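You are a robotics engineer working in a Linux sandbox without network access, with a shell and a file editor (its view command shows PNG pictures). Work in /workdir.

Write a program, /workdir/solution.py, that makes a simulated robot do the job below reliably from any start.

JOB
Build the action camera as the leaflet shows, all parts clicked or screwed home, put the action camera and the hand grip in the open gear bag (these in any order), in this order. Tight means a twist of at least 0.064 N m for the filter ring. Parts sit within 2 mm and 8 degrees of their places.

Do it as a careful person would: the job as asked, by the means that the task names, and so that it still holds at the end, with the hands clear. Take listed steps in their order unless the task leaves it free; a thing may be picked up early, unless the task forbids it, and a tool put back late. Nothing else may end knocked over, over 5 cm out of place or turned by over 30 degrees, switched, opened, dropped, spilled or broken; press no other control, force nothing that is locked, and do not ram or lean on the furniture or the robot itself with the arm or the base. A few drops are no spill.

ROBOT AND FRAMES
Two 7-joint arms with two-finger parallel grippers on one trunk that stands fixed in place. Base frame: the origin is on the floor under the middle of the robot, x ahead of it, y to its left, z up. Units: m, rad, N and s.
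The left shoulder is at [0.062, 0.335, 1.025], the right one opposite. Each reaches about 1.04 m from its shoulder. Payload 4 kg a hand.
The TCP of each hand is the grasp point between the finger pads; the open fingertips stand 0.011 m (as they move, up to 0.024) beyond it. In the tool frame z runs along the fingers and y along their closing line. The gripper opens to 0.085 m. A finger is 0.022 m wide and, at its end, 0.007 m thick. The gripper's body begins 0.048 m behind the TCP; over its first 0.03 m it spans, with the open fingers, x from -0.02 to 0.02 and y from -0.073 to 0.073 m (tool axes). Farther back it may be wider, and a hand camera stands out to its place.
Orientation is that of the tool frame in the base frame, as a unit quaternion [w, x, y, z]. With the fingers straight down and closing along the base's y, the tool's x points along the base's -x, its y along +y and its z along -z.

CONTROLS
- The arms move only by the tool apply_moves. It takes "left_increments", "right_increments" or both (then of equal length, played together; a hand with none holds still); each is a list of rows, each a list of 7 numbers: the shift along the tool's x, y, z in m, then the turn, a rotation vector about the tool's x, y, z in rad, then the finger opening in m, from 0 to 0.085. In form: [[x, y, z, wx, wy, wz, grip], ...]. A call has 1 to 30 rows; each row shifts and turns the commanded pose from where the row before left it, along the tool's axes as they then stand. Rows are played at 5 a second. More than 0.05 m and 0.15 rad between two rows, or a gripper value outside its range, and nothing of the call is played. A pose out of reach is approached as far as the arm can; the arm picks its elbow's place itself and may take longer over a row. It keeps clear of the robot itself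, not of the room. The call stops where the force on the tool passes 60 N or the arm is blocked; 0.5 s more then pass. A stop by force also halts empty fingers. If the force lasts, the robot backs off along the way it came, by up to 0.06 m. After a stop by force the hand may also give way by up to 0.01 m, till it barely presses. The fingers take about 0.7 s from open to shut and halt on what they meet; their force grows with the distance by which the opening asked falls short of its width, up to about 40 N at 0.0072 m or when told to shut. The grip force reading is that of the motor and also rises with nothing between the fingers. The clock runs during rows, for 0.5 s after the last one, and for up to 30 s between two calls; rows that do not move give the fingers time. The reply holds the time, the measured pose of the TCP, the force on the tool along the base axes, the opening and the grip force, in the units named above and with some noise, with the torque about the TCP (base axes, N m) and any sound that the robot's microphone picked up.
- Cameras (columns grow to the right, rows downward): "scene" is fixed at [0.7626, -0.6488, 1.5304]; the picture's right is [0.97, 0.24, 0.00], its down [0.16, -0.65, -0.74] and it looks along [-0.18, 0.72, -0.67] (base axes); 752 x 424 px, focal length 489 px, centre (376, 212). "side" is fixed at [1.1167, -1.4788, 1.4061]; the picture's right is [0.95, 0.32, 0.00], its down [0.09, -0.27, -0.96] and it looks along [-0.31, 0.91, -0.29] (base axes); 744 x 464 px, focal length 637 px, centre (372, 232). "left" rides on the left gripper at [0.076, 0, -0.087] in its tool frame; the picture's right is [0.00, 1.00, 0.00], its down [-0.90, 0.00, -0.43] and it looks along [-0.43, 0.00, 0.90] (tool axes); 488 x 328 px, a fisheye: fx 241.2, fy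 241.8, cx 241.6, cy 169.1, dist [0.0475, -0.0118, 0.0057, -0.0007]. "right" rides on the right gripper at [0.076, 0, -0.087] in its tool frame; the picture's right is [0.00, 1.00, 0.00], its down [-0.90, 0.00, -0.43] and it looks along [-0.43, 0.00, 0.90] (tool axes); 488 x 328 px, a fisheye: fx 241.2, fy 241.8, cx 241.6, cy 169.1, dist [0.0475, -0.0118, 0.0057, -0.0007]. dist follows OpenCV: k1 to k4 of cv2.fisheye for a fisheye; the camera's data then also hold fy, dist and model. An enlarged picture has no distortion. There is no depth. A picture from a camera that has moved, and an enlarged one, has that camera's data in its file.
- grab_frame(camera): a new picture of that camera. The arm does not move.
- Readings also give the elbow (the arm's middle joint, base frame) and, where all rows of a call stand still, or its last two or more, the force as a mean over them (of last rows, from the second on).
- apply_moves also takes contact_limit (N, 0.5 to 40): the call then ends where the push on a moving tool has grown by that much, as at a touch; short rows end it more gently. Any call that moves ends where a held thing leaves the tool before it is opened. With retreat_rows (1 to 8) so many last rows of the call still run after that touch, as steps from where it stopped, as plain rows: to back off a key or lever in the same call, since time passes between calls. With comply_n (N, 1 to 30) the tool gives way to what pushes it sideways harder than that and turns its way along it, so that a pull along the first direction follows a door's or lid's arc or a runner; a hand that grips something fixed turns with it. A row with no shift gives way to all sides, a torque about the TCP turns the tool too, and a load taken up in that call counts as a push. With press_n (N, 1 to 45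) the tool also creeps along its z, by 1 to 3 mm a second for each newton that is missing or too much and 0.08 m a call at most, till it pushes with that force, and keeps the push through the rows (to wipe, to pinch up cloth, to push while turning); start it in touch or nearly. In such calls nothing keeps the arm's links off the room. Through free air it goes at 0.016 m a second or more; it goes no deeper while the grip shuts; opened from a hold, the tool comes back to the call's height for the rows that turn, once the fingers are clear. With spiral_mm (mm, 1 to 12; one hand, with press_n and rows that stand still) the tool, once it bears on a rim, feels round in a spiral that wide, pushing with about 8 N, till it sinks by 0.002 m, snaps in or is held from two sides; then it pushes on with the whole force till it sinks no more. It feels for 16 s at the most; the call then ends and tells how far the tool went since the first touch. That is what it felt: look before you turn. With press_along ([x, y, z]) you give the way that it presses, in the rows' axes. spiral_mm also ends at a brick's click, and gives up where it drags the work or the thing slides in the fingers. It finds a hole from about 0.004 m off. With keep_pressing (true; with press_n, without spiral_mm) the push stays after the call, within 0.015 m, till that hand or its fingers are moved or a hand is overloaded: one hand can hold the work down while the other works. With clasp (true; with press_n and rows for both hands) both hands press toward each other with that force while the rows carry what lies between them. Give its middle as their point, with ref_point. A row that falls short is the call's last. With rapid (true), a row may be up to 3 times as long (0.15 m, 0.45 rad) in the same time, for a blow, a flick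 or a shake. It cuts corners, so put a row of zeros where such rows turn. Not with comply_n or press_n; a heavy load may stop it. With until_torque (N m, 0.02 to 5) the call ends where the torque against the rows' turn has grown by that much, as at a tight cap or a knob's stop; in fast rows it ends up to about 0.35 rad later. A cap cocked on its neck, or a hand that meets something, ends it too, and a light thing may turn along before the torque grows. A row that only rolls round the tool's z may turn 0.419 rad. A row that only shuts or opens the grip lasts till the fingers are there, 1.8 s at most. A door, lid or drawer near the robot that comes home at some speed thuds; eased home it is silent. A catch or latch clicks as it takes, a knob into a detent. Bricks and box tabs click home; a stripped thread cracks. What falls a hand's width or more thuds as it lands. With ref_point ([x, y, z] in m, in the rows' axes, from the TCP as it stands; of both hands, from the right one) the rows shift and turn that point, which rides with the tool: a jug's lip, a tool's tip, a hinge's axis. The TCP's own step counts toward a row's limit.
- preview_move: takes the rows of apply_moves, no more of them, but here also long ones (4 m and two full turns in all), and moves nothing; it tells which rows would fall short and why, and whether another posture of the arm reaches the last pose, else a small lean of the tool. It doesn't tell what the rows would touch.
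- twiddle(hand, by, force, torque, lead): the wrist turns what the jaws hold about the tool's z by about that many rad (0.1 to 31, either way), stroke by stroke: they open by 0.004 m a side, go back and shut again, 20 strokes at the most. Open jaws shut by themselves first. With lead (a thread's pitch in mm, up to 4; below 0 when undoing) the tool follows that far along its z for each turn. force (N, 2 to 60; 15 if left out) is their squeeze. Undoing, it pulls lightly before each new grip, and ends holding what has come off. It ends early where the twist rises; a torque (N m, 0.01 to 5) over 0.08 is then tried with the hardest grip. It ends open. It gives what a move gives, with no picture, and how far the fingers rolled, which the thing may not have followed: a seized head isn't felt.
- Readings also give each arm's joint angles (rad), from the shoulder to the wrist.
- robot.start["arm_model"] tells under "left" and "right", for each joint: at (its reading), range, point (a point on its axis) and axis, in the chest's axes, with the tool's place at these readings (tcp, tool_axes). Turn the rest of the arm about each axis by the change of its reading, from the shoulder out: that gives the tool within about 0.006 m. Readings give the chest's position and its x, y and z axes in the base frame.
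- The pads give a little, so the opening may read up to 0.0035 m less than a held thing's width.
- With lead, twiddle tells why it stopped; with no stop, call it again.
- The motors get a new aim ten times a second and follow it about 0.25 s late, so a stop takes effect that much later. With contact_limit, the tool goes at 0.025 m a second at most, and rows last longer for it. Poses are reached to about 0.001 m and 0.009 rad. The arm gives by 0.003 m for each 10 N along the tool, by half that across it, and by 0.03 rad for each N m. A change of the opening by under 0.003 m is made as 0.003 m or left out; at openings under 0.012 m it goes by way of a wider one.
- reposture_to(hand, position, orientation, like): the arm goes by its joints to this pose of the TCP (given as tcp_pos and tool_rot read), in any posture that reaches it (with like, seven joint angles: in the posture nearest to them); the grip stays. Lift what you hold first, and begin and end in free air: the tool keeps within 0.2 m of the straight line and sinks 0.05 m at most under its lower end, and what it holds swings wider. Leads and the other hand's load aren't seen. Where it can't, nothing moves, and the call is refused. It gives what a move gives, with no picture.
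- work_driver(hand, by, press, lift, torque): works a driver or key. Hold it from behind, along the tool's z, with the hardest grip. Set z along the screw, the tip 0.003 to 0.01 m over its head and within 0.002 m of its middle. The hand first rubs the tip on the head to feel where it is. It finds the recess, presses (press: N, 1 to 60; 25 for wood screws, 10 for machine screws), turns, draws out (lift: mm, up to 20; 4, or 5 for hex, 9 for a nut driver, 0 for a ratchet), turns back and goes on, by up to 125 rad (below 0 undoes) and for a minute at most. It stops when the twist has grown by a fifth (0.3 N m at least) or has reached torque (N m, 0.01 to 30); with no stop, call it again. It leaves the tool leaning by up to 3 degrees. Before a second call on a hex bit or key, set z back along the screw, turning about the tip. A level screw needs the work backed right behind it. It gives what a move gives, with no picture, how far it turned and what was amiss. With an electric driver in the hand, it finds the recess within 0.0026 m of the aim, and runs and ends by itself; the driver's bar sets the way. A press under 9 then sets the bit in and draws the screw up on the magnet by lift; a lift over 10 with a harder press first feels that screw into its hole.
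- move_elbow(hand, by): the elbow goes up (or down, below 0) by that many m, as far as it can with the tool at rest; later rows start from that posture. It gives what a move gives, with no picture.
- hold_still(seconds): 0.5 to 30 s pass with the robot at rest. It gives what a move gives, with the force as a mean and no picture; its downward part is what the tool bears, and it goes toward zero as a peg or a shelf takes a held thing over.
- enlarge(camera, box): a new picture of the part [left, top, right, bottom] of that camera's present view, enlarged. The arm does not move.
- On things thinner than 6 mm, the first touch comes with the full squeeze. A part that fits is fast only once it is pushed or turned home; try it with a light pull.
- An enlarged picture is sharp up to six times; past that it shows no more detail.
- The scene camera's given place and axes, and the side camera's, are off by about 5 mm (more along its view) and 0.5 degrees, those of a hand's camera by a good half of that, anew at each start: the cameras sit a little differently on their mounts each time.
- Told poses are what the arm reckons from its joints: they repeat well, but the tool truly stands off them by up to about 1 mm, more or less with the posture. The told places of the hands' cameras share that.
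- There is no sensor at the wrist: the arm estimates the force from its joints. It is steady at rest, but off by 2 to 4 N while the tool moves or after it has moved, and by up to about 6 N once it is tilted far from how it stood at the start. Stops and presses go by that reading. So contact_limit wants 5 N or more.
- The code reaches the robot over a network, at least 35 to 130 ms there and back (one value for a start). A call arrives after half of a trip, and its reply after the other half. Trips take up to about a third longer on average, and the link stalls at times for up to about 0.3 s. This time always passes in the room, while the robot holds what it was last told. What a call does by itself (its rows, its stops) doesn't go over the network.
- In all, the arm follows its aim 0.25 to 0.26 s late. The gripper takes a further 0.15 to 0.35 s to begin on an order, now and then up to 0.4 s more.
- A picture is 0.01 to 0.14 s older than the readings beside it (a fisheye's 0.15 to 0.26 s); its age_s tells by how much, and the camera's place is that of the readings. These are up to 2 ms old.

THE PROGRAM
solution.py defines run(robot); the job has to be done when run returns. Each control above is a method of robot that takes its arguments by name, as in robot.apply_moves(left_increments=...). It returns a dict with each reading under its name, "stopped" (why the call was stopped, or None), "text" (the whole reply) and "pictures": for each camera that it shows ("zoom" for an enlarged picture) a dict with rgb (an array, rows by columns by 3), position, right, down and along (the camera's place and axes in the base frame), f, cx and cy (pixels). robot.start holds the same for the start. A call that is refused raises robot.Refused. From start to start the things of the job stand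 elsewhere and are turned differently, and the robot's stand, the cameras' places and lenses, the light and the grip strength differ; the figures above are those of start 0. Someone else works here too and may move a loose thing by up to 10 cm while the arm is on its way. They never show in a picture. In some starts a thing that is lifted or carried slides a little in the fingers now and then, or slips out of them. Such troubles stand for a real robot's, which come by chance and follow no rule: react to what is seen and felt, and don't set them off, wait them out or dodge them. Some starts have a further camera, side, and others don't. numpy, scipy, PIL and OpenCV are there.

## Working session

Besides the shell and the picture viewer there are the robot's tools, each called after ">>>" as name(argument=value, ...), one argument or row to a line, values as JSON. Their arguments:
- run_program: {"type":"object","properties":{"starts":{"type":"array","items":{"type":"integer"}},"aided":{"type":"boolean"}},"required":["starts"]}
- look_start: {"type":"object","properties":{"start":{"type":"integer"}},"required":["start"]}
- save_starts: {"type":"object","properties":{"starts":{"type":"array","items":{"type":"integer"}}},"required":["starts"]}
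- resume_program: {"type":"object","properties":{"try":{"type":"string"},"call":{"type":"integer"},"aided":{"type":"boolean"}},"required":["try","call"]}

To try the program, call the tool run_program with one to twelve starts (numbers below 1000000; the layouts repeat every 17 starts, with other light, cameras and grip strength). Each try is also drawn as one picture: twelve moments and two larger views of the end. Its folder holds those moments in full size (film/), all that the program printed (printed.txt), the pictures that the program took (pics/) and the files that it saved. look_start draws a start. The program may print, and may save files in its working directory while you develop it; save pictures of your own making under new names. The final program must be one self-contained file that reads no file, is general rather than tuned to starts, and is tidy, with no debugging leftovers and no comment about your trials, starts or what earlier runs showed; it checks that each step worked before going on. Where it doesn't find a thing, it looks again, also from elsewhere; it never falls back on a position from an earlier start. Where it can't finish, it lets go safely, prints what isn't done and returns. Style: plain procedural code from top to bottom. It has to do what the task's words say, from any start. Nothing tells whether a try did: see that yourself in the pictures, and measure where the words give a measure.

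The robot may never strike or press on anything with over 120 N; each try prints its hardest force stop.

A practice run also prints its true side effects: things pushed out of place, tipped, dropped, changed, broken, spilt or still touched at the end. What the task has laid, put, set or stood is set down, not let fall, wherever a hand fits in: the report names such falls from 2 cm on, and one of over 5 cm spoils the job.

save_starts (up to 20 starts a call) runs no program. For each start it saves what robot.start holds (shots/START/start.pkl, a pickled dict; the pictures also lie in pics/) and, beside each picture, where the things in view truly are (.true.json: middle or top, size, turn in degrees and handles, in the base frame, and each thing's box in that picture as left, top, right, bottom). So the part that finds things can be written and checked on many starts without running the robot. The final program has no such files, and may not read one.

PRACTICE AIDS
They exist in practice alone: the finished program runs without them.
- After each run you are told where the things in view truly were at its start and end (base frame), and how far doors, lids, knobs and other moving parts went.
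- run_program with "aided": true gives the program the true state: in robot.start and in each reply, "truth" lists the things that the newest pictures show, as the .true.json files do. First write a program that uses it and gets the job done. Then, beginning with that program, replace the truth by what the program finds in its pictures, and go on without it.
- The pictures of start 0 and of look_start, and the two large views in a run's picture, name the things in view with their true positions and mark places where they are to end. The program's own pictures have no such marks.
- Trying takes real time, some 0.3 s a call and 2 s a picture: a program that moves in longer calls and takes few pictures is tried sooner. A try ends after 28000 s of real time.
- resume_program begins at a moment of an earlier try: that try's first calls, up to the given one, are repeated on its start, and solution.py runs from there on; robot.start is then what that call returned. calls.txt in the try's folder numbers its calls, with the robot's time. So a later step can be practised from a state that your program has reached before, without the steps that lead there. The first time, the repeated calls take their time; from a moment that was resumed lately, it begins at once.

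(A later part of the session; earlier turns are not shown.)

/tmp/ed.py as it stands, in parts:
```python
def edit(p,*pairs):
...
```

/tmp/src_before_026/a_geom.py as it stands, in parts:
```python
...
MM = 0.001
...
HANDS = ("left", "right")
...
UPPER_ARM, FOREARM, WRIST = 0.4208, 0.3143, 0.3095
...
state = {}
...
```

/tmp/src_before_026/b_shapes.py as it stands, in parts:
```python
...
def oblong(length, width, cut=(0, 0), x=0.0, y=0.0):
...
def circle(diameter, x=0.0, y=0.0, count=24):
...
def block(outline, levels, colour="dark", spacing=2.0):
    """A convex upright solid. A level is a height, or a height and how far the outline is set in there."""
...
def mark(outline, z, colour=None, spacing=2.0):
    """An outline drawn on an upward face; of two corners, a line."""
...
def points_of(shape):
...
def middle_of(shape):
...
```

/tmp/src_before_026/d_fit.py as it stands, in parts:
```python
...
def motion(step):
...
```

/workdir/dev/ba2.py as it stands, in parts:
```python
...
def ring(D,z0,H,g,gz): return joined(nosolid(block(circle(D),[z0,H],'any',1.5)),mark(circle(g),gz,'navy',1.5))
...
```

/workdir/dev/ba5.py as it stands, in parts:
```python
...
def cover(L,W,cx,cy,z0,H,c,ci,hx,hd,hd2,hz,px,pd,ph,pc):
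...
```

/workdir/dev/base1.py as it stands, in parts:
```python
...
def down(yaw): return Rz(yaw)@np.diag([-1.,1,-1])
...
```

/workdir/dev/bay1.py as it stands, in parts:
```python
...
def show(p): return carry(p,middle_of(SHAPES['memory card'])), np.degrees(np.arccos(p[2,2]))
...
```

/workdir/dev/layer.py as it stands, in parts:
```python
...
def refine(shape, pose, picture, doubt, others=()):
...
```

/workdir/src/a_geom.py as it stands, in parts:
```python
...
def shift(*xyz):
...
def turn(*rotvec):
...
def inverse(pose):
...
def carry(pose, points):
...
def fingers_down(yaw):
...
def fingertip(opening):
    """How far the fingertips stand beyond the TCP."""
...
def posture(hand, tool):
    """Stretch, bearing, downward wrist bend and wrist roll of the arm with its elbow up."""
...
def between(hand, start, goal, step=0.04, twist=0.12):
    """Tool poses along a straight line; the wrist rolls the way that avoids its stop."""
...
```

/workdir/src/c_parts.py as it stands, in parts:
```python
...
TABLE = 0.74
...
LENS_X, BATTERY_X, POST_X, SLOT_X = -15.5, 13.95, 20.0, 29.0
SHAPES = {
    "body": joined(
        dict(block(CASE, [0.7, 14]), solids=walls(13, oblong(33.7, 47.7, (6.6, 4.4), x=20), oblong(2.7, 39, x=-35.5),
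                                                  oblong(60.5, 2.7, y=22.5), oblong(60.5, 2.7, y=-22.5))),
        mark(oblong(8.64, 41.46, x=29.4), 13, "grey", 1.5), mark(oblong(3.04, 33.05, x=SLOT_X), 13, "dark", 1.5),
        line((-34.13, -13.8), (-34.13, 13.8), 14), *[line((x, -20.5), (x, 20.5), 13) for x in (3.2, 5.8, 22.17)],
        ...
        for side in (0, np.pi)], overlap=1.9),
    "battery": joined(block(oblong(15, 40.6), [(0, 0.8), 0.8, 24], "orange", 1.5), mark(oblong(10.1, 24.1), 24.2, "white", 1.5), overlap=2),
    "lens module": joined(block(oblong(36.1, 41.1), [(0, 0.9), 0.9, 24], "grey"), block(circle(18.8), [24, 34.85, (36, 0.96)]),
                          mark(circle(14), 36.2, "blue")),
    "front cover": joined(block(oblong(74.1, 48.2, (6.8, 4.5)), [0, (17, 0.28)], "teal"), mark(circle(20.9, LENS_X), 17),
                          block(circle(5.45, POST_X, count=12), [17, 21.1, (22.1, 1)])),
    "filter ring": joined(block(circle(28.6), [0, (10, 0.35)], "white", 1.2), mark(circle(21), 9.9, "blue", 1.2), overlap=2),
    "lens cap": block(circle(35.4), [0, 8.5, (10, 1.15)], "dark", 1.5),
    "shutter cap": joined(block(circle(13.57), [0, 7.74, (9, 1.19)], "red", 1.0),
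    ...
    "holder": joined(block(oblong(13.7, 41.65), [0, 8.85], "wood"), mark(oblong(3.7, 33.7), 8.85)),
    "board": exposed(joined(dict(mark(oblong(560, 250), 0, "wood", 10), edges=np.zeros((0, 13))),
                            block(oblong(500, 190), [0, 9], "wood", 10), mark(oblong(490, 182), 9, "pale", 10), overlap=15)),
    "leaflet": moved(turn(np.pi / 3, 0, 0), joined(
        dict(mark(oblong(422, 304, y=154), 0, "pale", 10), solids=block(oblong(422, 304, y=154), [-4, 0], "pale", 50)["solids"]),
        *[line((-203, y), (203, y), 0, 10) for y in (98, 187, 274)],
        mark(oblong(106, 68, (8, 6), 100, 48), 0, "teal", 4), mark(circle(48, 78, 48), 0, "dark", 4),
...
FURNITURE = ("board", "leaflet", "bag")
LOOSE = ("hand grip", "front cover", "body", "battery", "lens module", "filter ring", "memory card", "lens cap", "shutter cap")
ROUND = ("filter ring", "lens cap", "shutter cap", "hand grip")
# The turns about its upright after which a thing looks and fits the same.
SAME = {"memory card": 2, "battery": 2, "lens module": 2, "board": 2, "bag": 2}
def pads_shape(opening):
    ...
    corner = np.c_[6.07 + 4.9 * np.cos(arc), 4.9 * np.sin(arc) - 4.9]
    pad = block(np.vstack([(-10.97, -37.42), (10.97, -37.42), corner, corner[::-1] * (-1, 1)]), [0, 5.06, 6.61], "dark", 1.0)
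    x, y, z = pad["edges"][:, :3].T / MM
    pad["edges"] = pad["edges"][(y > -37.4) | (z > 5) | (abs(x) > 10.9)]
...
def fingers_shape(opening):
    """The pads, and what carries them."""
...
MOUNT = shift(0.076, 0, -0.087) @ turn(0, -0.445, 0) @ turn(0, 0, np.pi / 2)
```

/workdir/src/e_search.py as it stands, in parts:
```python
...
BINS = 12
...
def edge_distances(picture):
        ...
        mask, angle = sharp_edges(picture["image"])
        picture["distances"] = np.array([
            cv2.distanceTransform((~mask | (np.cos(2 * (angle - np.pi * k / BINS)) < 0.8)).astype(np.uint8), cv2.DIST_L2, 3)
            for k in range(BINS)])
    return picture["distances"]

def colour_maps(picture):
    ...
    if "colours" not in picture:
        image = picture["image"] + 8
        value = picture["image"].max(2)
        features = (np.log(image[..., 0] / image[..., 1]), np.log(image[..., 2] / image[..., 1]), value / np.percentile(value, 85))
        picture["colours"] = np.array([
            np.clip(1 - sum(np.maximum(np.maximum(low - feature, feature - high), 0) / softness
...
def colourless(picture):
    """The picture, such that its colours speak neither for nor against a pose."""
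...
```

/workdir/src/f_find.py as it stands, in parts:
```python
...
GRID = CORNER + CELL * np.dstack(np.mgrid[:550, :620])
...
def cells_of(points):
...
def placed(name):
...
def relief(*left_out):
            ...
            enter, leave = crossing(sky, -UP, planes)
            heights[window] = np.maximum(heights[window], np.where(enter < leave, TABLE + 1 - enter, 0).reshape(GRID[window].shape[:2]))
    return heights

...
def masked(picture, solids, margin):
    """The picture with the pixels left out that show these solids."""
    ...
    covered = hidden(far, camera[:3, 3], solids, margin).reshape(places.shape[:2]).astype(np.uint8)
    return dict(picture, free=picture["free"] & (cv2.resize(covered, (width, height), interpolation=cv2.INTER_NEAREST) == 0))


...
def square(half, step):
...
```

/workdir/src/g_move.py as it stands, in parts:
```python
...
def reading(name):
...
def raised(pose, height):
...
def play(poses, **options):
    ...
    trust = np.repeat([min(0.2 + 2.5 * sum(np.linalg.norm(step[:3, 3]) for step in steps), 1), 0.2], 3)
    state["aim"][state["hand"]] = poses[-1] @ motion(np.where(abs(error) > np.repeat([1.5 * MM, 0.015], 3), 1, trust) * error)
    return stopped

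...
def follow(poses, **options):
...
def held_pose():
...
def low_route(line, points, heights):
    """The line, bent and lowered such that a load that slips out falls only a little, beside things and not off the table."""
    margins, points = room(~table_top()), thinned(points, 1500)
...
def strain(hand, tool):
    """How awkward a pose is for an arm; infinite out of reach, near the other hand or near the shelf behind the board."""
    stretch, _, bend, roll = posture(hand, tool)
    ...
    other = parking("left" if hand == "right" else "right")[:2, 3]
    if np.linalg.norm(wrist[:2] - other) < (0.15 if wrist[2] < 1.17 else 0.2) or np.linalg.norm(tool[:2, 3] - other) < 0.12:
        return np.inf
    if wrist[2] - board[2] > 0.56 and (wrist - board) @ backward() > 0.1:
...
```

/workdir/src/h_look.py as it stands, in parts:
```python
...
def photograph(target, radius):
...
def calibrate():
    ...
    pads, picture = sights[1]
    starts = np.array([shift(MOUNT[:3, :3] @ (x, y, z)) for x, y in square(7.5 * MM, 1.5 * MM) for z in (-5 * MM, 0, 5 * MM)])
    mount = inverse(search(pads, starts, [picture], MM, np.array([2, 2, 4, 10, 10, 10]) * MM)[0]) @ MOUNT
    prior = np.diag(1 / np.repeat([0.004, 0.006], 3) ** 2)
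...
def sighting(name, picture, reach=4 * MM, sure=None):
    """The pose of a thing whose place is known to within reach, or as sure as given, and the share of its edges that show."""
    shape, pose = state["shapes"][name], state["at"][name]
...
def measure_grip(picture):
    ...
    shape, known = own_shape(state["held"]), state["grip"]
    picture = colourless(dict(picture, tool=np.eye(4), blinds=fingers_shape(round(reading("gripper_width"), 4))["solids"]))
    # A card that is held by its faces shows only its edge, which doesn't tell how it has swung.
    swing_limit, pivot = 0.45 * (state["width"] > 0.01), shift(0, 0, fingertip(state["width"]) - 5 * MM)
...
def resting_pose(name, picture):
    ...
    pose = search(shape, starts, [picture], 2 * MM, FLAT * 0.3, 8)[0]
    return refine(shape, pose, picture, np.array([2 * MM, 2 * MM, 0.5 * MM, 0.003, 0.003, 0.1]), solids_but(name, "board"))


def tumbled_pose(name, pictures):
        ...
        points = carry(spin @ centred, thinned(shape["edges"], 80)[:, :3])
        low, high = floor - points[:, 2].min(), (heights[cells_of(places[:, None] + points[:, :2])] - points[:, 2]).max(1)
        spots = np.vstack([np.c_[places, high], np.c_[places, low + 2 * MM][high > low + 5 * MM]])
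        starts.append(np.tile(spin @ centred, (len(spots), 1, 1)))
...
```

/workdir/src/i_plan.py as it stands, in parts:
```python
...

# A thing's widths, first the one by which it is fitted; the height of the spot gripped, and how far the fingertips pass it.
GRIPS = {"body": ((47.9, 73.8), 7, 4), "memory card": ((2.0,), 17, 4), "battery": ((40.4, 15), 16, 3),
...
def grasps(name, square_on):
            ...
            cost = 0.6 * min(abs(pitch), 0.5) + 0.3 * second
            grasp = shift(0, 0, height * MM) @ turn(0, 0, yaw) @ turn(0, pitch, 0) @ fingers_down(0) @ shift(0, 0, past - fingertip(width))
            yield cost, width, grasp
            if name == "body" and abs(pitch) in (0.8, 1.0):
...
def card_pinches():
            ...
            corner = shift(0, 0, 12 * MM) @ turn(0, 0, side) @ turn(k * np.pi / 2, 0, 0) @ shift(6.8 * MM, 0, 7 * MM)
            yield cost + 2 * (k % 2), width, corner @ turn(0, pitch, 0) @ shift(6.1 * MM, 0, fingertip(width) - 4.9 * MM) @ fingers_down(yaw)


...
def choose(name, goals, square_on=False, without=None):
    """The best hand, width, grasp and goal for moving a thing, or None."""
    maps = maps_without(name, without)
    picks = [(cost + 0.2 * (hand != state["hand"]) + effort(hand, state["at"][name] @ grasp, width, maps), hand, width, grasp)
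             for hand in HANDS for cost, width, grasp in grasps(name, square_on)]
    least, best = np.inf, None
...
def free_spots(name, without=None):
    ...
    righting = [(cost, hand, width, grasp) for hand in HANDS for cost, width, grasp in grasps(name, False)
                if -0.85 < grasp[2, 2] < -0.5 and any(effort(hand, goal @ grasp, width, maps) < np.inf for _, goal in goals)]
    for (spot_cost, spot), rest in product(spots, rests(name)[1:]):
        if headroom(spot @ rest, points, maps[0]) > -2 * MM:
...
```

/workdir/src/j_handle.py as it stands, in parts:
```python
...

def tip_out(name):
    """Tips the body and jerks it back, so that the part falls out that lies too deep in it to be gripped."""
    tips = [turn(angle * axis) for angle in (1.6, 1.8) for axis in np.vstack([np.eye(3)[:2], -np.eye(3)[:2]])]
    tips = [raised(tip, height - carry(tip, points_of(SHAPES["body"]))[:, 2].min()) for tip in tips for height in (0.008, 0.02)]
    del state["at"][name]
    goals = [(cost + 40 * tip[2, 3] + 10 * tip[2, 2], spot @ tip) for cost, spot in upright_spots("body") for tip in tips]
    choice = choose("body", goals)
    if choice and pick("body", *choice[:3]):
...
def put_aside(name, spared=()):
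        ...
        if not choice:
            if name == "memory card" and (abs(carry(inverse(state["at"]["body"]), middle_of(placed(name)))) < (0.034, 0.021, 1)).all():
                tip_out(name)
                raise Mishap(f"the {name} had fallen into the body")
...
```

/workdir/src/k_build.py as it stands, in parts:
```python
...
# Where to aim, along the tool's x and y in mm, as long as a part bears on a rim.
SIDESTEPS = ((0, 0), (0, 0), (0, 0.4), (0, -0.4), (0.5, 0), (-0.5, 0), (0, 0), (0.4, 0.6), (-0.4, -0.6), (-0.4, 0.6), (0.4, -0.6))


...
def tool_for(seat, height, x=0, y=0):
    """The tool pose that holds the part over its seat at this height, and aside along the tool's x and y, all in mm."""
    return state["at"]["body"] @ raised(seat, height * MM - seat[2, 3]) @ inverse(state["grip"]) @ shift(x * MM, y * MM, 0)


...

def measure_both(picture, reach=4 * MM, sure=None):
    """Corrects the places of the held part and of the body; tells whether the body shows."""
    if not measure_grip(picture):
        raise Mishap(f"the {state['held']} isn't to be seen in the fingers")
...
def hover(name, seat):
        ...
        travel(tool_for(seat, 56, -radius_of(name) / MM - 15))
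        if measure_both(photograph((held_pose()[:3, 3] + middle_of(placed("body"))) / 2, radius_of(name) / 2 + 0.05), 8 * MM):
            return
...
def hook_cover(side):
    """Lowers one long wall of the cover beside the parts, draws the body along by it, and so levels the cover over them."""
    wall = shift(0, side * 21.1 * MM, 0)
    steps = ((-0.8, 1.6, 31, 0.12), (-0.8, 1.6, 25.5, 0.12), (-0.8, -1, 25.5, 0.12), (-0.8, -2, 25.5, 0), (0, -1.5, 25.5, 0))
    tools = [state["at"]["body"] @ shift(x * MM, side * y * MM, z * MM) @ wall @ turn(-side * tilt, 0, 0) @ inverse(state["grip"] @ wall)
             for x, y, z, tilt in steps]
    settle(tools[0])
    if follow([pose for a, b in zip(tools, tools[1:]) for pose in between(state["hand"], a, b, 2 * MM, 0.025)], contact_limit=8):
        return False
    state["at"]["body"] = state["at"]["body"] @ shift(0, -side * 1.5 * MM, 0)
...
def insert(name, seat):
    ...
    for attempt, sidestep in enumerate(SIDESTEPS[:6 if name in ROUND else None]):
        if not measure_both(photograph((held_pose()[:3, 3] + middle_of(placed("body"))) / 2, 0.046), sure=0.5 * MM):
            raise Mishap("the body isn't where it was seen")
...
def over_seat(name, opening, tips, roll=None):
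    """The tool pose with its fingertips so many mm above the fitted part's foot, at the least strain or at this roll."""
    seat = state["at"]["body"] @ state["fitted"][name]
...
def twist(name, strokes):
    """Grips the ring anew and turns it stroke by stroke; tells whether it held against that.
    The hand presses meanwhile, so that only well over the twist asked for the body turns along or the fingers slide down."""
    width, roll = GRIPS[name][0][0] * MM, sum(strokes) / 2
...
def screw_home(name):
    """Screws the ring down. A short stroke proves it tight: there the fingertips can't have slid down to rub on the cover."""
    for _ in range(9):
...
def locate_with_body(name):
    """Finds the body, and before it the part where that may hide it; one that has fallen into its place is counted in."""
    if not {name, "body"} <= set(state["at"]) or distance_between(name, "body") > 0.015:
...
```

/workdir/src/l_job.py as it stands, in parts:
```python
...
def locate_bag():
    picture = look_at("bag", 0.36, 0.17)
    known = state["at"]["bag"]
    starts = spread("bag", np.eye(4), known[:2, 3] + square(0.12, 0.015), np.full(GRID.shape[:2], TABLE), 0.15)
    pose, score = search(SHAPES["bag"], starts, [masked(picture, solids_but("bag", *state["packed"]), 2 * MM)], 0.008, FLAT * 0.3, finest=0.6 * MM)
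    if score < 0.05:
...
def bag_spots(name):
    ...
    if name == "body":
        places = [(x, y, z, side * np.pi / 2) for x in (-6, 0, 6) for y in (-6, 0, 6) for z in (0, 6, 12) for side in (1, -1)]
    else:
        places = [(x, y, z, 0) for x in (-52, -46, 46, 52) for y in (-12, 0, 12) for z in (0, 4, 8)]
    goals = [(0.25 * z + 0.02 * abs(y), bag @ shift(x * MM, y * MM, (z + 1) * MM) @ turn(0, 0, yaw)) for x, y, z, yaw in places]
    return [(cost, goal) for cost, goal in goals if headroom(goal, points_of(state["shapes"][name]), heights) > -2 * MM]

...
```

```bash
cd /workdir; cat > /tmp/e5.py <<'E'
exec(open('/workdir/dev/ed.py').read())
edit('src/c_parts.py',
('"orange", 1.5), mark(oblong(10.1','"orange", 1.5),\n                      mark(oblong(10.1'),
('''"grey"), block(circle(18.8), [24, 34.85, (36, 0.96)]),
                          mark(''','''"grey"),
                          block(circle(18.8), [24, 34.85, (36, 0.96)]), mark('''),
('''"teal"), mark(circle(20.9, LENS_X), 17),
                          block(''','''"teal"),
                          mark(circle(20.9, LENS_X), 17),
                          block('''),
('"white", 1.2), mark(circle(21)','"white", 1.2),\n                          mark(circle(21)'),
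('"wood", 10), mark(oblong(490','"wood", 10),\n                            mark(oblong(490'),
('0, "pale", 10), solids=block(','0, "pale", 10),\n             solids=block('),
('"filter ring", "memory card", "lens cap", "shutter cap")\nROUND','"filter ring", "memory card",\n         "lens cap", "shutter cap")\nROUND'),
('''    pad = block(np.vstack([(-10.97, -37.42), (10.97, -37.42), corner, corner[::-1] * (-1, 1)]), [0, 5.06, 6.61], "dark", 1.0)
''','''    outline = np.vstack([(-10.97, -37.42), (10.97, -37.42), corner, corner[::-1] * (-1, 1)])
    pad = block(outline, [0, 5.06, 6.61], "dark", 1.0)
'''))
edit('src/e_search.py',
('''        picture["distances"] = np.array([
            cv2.distanceTransform((~mask | (np.cos(2 * (angle - np.pi * k / BINS)) < 0.8)).astype(np.uint8), cv2.DIST_L2, 3)
            for k in range(BINS)])
''','''        gaps = [~mask | (np.cos(2 * (angle - np.pi * k / BINS)) < 0.8) for k in range(BINS)]
        picture["distances"] = np.array([cv2.distanceTransform(np.uint8(gap), cv2.DIST_L2, 3) for gap in gaps])
'''),
('''        image = picture["image"] + 8
        value = picture["image"].max(2)
        features = (np.log(image[..., 0] / image[..., 1]), np.log(image[..., 2] / image[..., 1]), value / np.percentile(value, 85))
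''','''        red, green, blue = np.moveaxis(picture["image"] + 8, 2, 0)
        value = picture["image"].max(2)
        features = (np.log(red / green), np.log(blue / green), value / np.percentile(value, 85))
'''))
edit('src/f_find.py',
('''            heights[window] = np.maximum(heights[window], np.where(enter < leave, TABLE + 1 - enter, 0).reshape(GRID[window].shape[:2]))
''','''            tops = np.where(enter < leave, TABLE + 1 - enter, 0)
            heights[window] = np.maximum(heights[window], tops.reshape(GRID[window].shape[:2]))
'''),
('''    return dict(picture, free=picture["free"] & (cv2.resize(covered, (width, height), interpolation=cv2.INTER_NEAREST) == 0))
''','''    covered = cv2.resize(covered, (width, height), interpolation=cv2.INTER_NEAREST)
    return dict(picture, free=picture["free"] & (covered == 0))
'''))
edit('src/g_move.py',
('''    state["aim"][state["hand"]] = poses[-1] @ motion(np.where(abs(error) > np.repeat([1.5 * MM, 0.015], 3), 1, trust) * error)
''','''    trust[abs(error) > np.repeat([1.5 * MM, 0.015], 3)] = 1
    state["aim"][state["hand"]] = poses[-1] @ motion(trust * error)
'''),
('''"""The line, bent and lowered such that a load that slips out falls only a little, beside things and not off the table."""''',
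 '''"""The line, bent and lowered so that a load that slips out falls only a little, and onto a free spot."""'''),
('''"""How awkward a pose is for an arm; infinite out of reach, near the other hand or near the shelf behind the board."""''',
 '''"""How awkward a pose is for an arm; infinite out of reach, near the other hand or near the shelf on the wall."""'''),
('''    if np.linalg.norm(wrist[:2] - other) < (0.15 if wrist[2] < 1.17 else 0.2) or np.linalg.norm(tool[:2, 3] - other) < 0.12:
''','''    berth = 0.15 if wrist[2] < 1.17 else 0.2
    if np.linalg.norm(wrist[:2] - other) < berth or np.linalg.norm(tool[:2, 3] - other) < 0.12:
'''))
edit('src/h_look.py',
('''    starts = np.array([shift(MOUNT[:3, :3] @ (x, y, z)) for x, y in square(7.5 * MM, 1.5 * MM) for z in (-5 * MM, 0, 5 * MM)])
''','''    starts = np.array([shift(MOUNT[:3, :3] @ (x, y, z) * MM) for x, y in square(7.5, 1.5) for z in (-5, 0, 5)])
'''),
('''"""The pose of a thing whose place is known to within reach, or as sure as given, and the share of its edges that show."""''',
 '''"""The pose of a thing that is mapped to within reach, or as sure as given, and the share of its edges that show."""'''),
('''    picture = colourless(dict(picture, tool=np.eye(4), blinds=fingers_shape(round(reading("gripper_width"), 4))["solids"]))
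''','''    fingers = fingers_shape(round(reading("gripper_width"), 4))
    picture = colourless(dict(picture, tool=np.eye(4), blinds=fingers["solids"]))
'''),
('''    return refine(shape, pose, picture, np.array([2 * MM, 2 * MM, 0.5 * MM, 0.003, 0.003, 0.1]), solids_but(name, "board"))
''','''    doubt = np.array([2 * MM, 2 * MM, 0.5 * MM, 0.003, 0.003, 0.1])
    return refine(shape, pose, picture, doubt, solids_but(name, "board"))
'''),
('''        low, high = floor - points[:, 2].min(), (heights[cells_of(places[:, None] + points[:, :2])] - points[:, 2]).max(1)
''','''        low = floor - points[:, 2].min()
        high = (heights[cells_of(places[:, None] + points[:, :2])] - points[:, 2]).max(1)
'''))
edit('src/i_plan.py',
('''# A thing's widths, first the one by which it is fitted; the height of the spot gripped, and how far the fingertips pass it.''',
 '''# In mm: a thing's widths, first the one by which it is fitted; the height of the spot that is gripped,
# and how far the fingertips pass that spot.'''),
('''            grasp = shift(0, 0, height * MM) @ turn(0, 0, yaw) @ turn(0, pitch, 0) @ fingers_down(0) @ shift(0, 0, past - fingertip(width))
''','''            spot = shift(0, 0, height * MM) @ turn(0, 0, yaw) @ turn(0, pitch, 0)
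            grasp = spot @ fingers_down(0) @ shift(0, 0, past - fingertip(width))
'''),
('''            yield cost + 2 * (k % 2), width, corner @ turn(0, pitch, 0) @ shift(6.1 * MM, 0, fingertip(width) - 4.9 * MM) @ fingers_down(yaw)
''','''            grasp = corner @ turn(0, pitch, 0) @ shift(6.1 * MM, 0, fingertip(width) - 4.9 * MM) @ fingers_down(yaw)
            yield cost + 2 * (k % 2), width, grasp
'''),
('''    maps = maps_without(name, without)
    picks = [(cost + 0.2 * (hand != state["hand"]) + effort(hand, state["at"][name] @ grasp, width, maps), hand, width, grasp)
''','''    pose, maps = state["at"][name], maps_without(name, without)
    picks = [(cost + 0.2 * (hand != state["hand"]) + effort(hand, pose @ grasp, width, maps), hand, width, grasp)
'''),
('''                if -0.85 < grasp[2, 2] < -0.5 and any(''','''                if -0.85 < grasp[2, 2] < -0.5
                and any('''))
edit('src/j_handle.py',
('''    tips = [raised(tip, height - carry(tip, points_of(SHAPES["body"]))[:, 2].min()) for tip in tips for height in (0.008, 0.02)]
''','''    points = points_of(SHAPES["body"])
    tips = [raised(tip, height - carry(tip, points)[:, 2].min()) for tip in tips for height in (0.008, 0.02)]
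'''),
('''    goals = [(cost + 40 * tip[2, 3] + 10 * tip[2, 2], spot @ tip) for cost, spot in upright_spots("body") for tip in tips]
''','''    spots = upright_spots("body")
    goals = [(cost + 40 * tip[2, 3] + 10 * tip[2, 2], spot @ tip) for cost, spot in spots for tip in tips]
'''),
('''            if name == "memory card" and (abs(carry(inverse(state["at"]["body"]), middle_of(placed(name)))) < (0.034, 0.021, 1)).all():
''','''            if name == "memory card" and in_body(name):
'''),
('''def tip_out(name):''','''def in_body(name):
    x, y, _ = carry(inverse(state["at"]["body"]), middle_of(placed(name)))
    return abs(x) < 0.034 and abs(y) < 0.021


def tip_out(name):'''))
edit('src/k_build.py',
('(-0.5, 0), (0, 0), (0.4, 0.6),','(-0.5, 0), (0, 0),\n             (0.4, 0.6),'),
('''    return state["at"]["body"] @ raised(seat, height * MM - seat[2, 3]) @ inverse(state["grip"]) @ shift(x * MM, y * MM, 0)
''','''    pose = state["at"]["body"] @ raised(seat, height * MM - seat[2, 3])
    return pose @ inverse(state["grip"]) @ shift(x * MM, y * MM, 0)
'''),
('''def measure_both(picture, reach=4 * MM, sure=None):
    """Corrects the places of the held part and of the body; tells whether the body shows."""
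''','''def measure_both(radius, reach=4 * MM, sure=None):
    """Corrects the places of the held part and of the body; tells whether the body shows."""
    picture = photograph((held_pose()[:3, 3] + middle_of(placed("body"))) / 2, radius)
'''),
('''measure_both(photograph((held_pose()[:3, 3] + middle_of(placed("body"))) / 2, radius_of(name) / 2 + 0.05), 8 * MM)''','measure_both(radius_of(name) / 2 + 0.05, 8 * MM)'),
('''measure_both(photograph((held_pose()[:3, 3] + middle_of(placed("body"))) / 2, 0.046), sure=0.5 * MM)''','measure_both(0.046, sure=0.5 * MM)'),
('''"""Lowers one long wall of the cover beside the parts, draws the body along by it, and so levels the cover over them."""''',
 '''"""Lowers one long wall of the cover beside the parts, draws the body along by it, and levels the cover over them."""'''),
('''(-0.8, -1, 25.5, 0.12), (-0.8, -2, 25.5, 0), (0, -1.5, 25.5, 0))
    tools = [state["at"]["body"] @ shift(x * MM, side * y * MM, z * MM) @ wall @ turn(-side * tilt, 0, 0) @ inverse(state["grip"] @ wall)
             for x, y, z, tilt in steps]
''','''(-0.8, -1, 25.5, 0.12),
             (-0.8, -2, 25.5, 0), (0, -1.5, 25.5, 0))
    walls_at = [shift(x * MM, side * y * MM, z * MM) @ wall @ turn(-side * tilt, 0, 0) for x, y, z, tilt in steps]
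    tools = [state["at"]["body"] @ pose @ inverse(state["grip"] @ wall) for pose in walls_at]
'''),
('''    if follow([pose for a, b in zip(tools, tools[1:]) for pose in between(state["hand"], a, b, 2 * MM, 0.025)], contact_limit=8):
''','''    path = [pose for a, b in zip(tools, tools[1:]) for pose in between(state["hand"], a, b, 2 * MM, 0.025)]
    if follow(path, contact_limit=8):
'''),
('''"""The tool pose with its fingertips so many mm above the fitted part's foot, at the least strain or at this roll."""''',
 '''"""The tool pose with its tips so many mm above the fitted part's foot, at the least strain or at this roll."""'''),
('''    The hand presses meanwhile, so that only well over the twist asked for the body turns along or the fingers slide down."""''',
 '''    The hand presses meanwhile, so that it takes well over the twist asked for to turn the body along,
    or to make the fingers slide round and down the ring."""'''),
('''"""Screws the ring down. A short stroke proves it tight: there the fingertips can't have slid down to rub on the cover."""''',
 '''"""Screws the ring down. A short stroke proves it tight, since in that the fingertips can't yet rub on the cover."""'''),
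('''"""Finds the body, and before it the part where that may hide it; one that has fallen into its place is counted in."""''',
 '''"""Finds the body, and first the part if that may hide it; a part that has fallen into its place is counted in."""'''))
edit('src/l_job.py',
('''    picture = look_at("bag", 0.36, 0.17)
''','''    picture = masked(look_at("bag", 0.36, 0.17), solids_but("bag", *state["packed"]), 2 * MM)
'''),
('''[masked(picture, solids_but("bag", *state["packed"]), 2 * MM)], 0.008''','[picture], 0.008'),
('''        places = [(x, y, z, side * np.pi / 2) for x in (-6, 0, 6) for y in (-6, 0, 6) for z in (0, 6, 12) for side in (1, -1)]
    else:
        places = [(x, y, z, 0) for x in (-52, -46, 46, 52) for y in (-12, 0, 12) for z in (0, 4, 8)]
    goals = [(0.25 * z + 0.02 * abs(y), bag @ shift(x * MM, y * MM, (z + 1) * MM) @ turn(0, 0, yaw)) for x, y, z, yaw in places]
''','''        places = product((-6, 0, 6), (-6, 0, 6), (0, 6, 12), (np.pi / 2, -np.pi / 2))
    else:
        places = product((-52, -46, 46, 52), (-12, 0, 12), (0, 4, 8), [0])
    goals = [(0.25 * z + 0.02 * abs(y), bag @ shift(x * MM, y * MM, (z + 1) * MM) @ turn(0, 0, yaw))
             for x, y, z, yaw in places]
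'''))
E
python3 /tmp/e5.py; grep -n ".\{121,\}" src/*.py | cut -c1-170; cat > /tmp/r.py <<'E'
import glob
for _f in sorted(glob.glob('/workdir/src/[a-l]_*.py')): exec(compile(open(_f).read(),_f,'exec'))
state['at']={'board':shift(0.4,-0.05,0.74)@turn(0,0,np.pi/2)}
np.set_printoptions(precision=2,suppress=True)
for aside in(0,-0.08,0.06):
  for hand in HANDS:
    side, far = (1, 0.22) if hand == "left" else (-1, 0.13)
    for x, y, distance, lean in ((0.42, 0.13, 0.4, 0.24), (0.68 - abs(aside), far, 0.43, 0.55)):
        t=viewpoint(hand,np.array([x, side * (y + aside), 0.76]),distance,lean,8*side*aside)
        print(aside,hand,t[:3,3],'wrist',t[:3,3]-WRIST*t[:3,2],np.array(posture(hand,t)),round(strain(hand,t),2))
E
python3 /tmp/r.py
```

```text
src/k_build.py:74:    """Lowers one long wall of the cover beside the parts, draws the body along by it, and levels the cover over them."""
0 left [0.37 0.16 1.06] wrist [0.31 0.19 1.36] [ 0.44 -0.52  1.05 -0.  ] 0.06
0 left [0.53 0.25 1.06] wrist [0.37 0.28 1.32] [ 0.43 -0.18  0.61  0.  ] 0.3
0 right [ 0.37 -0.16  1.06] wrist [ 0.31 -0.19  1.36] [ 0.44  0.52  1.05 -0.  ] 0.06
0 right [ 0.54 -0.18  1.06] wrist [ 0.38 -0.23  1.32] [ 0.45  0.32  0.62 -0.  ] 0.3
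-0.08 left [0.37 0.08 1.06] wrist [0.31 0.12 1.36] [ 0.47 -0.71  1.05 -0.6 ] 0.08
-0.08 left [0.45 0.18 1.05] wrist [0.3  0.23 1.32] [ 0.39 -0.41  0.6  -0.54] 0.32
-0.08 right [ 0.37 -0.08  1.06] wrist [ 0.31 -0.12  1.36] [0.47 0.71 1.05 0.6 ] 0.08
-0.08 right [ 0.46 -0.11  1.05] wrist [ 0.31 -0.18  1.32] [0.41 0.54 0.6  0.55] 0.32
0.06 left [0.37 0.22 1.06] wrist [0.3  0.25 1.36] [ 0.42 -0.35  1.05  0.44] 0.07
0.06 left [0.47 0.31 1.05] wrist [0.31 0.32 1.32] [ 0.38 -0.05  0.61  0.4 ] 0.31
0.06 right [ 0.37 -0.22  1.06] wrist [ 0.3  -0.25  1.36] [ 0.42  0.35  1.05 -0.44] 0.07
0.06 right [ 0.47 -0.24  1.05] wrist [ 0.32 -0.28  1.32] [ 0.39  0.21  0.6  -0.41] 0.31
```

```bash
cd /workdir; ls; ls dev src; wc -l src/*; sed -n 70,80p src/k_build.py; cat dev/build.sh; cat dev/par.sh
```

```text
__pycache__
dev
pics
runs
shots
solution.py
src
start0
dev:
ba.py
ba1.py
ba2.py
ba3.py
ba4.py
ba5.py
base0.py
base1.py
bay1.py
bay2.py
bay3.py
build.sh
card0.py
card1.py
card2.py
closeups.pkl
col1.py
col2.py
collect.py
data.py
ed.py
furn1.py
furn2.py
grip0.py
grip1.py
grip2.py
hue1.py
lay.py
layer.py
m1.py
m2.py
mont.py
mounts.pkl
own.pkl
padcal.py
padmounts.pkl
paint1.py
par.sh
pb.py
pinches.py
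plan1.py
plan2.py
plan3.py
plan4.py
rect.py
route1.py
s1.py
s2.py
s3.py
s3r.py
s4.py
see.py
shelf.py
shelf2.py
slips.py
src_017
st.py
stats.py
story.sh
t1.py
t2.py
t3.py
t4.py
t5.py
t6.py
t7.py
topview.py
tumble.py
twists.py
v1.py
v2.py
v3.py
v4.py
vis.py
wind.py

src:
a_geom.py
b_shapes.py
c_parts.py
d_fit.py
e_search.py
f_find.py
g_move.py
h_look.py
i_plan.py
j_handle.py
k_build.py
l_job.py
   99 src/a_geom.py
  135 src/b_shapes.py
  100 src/c_parts.py
   80 src/d_fit.py
  135 src/e_search.py
  136 src/f_find.py
  256 src/g_move.py
  275 src/h_look.py
  152 src/i_plan.py
  154 src/j_handle.py
  268 src/k_build.py
  103 src/l_job.py
 1893 total
    raise Mishap("the body isn't where it was seen")


def hook_cover(side):
    """Lowers one long wall of the cover beside the parts, draws the body along by it, and levels the cover over them."""
    wall = shift(0, side * 21.1 * MM, 0)
    steps = ((-0.8, 1.6, 31, 0.12), (-0.8, 1.6, 25.5, 0.12), (-0.8, -1, 25.5, 0.12),
             (-0.8, -2, 25.5, 0), (0, -1.5, 25.5, 0))
    walls_at = [shift(x * MM, side * y * MM, z * MM) @ wall @ turn(-side * tilt, 0, 0) for x, y, z, tilt in steps]
    tools = [state["at"]["body"] @ pose @ inverse(state["grip"] @ wall) for pose in walls_at]
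    settle(tools[0])
cd /workdir
if [ "$1" = final ]; then cat src/[a-z]_*.py > solution.py; else cat src/[a-z]_*.py dev/layer.py > solution.py; echo "RESUME = '$1'" >> solution.py; echo "STEPS = ${STEPS:-None}" >> solution.py; echo "INJECT = ${INJECT:-None}" >> solution.py; fi
python3 -m py_compile solution.py && wc -l solution.py
(python3 $1 0 9 $2 $3 > /tmp/a.txt 2>&1 &  python3 $1 9 17 $2 $3 > /tmp/b.txt 2>&1; wait); cat /tmp/a.txt /tmp/b.txt
```

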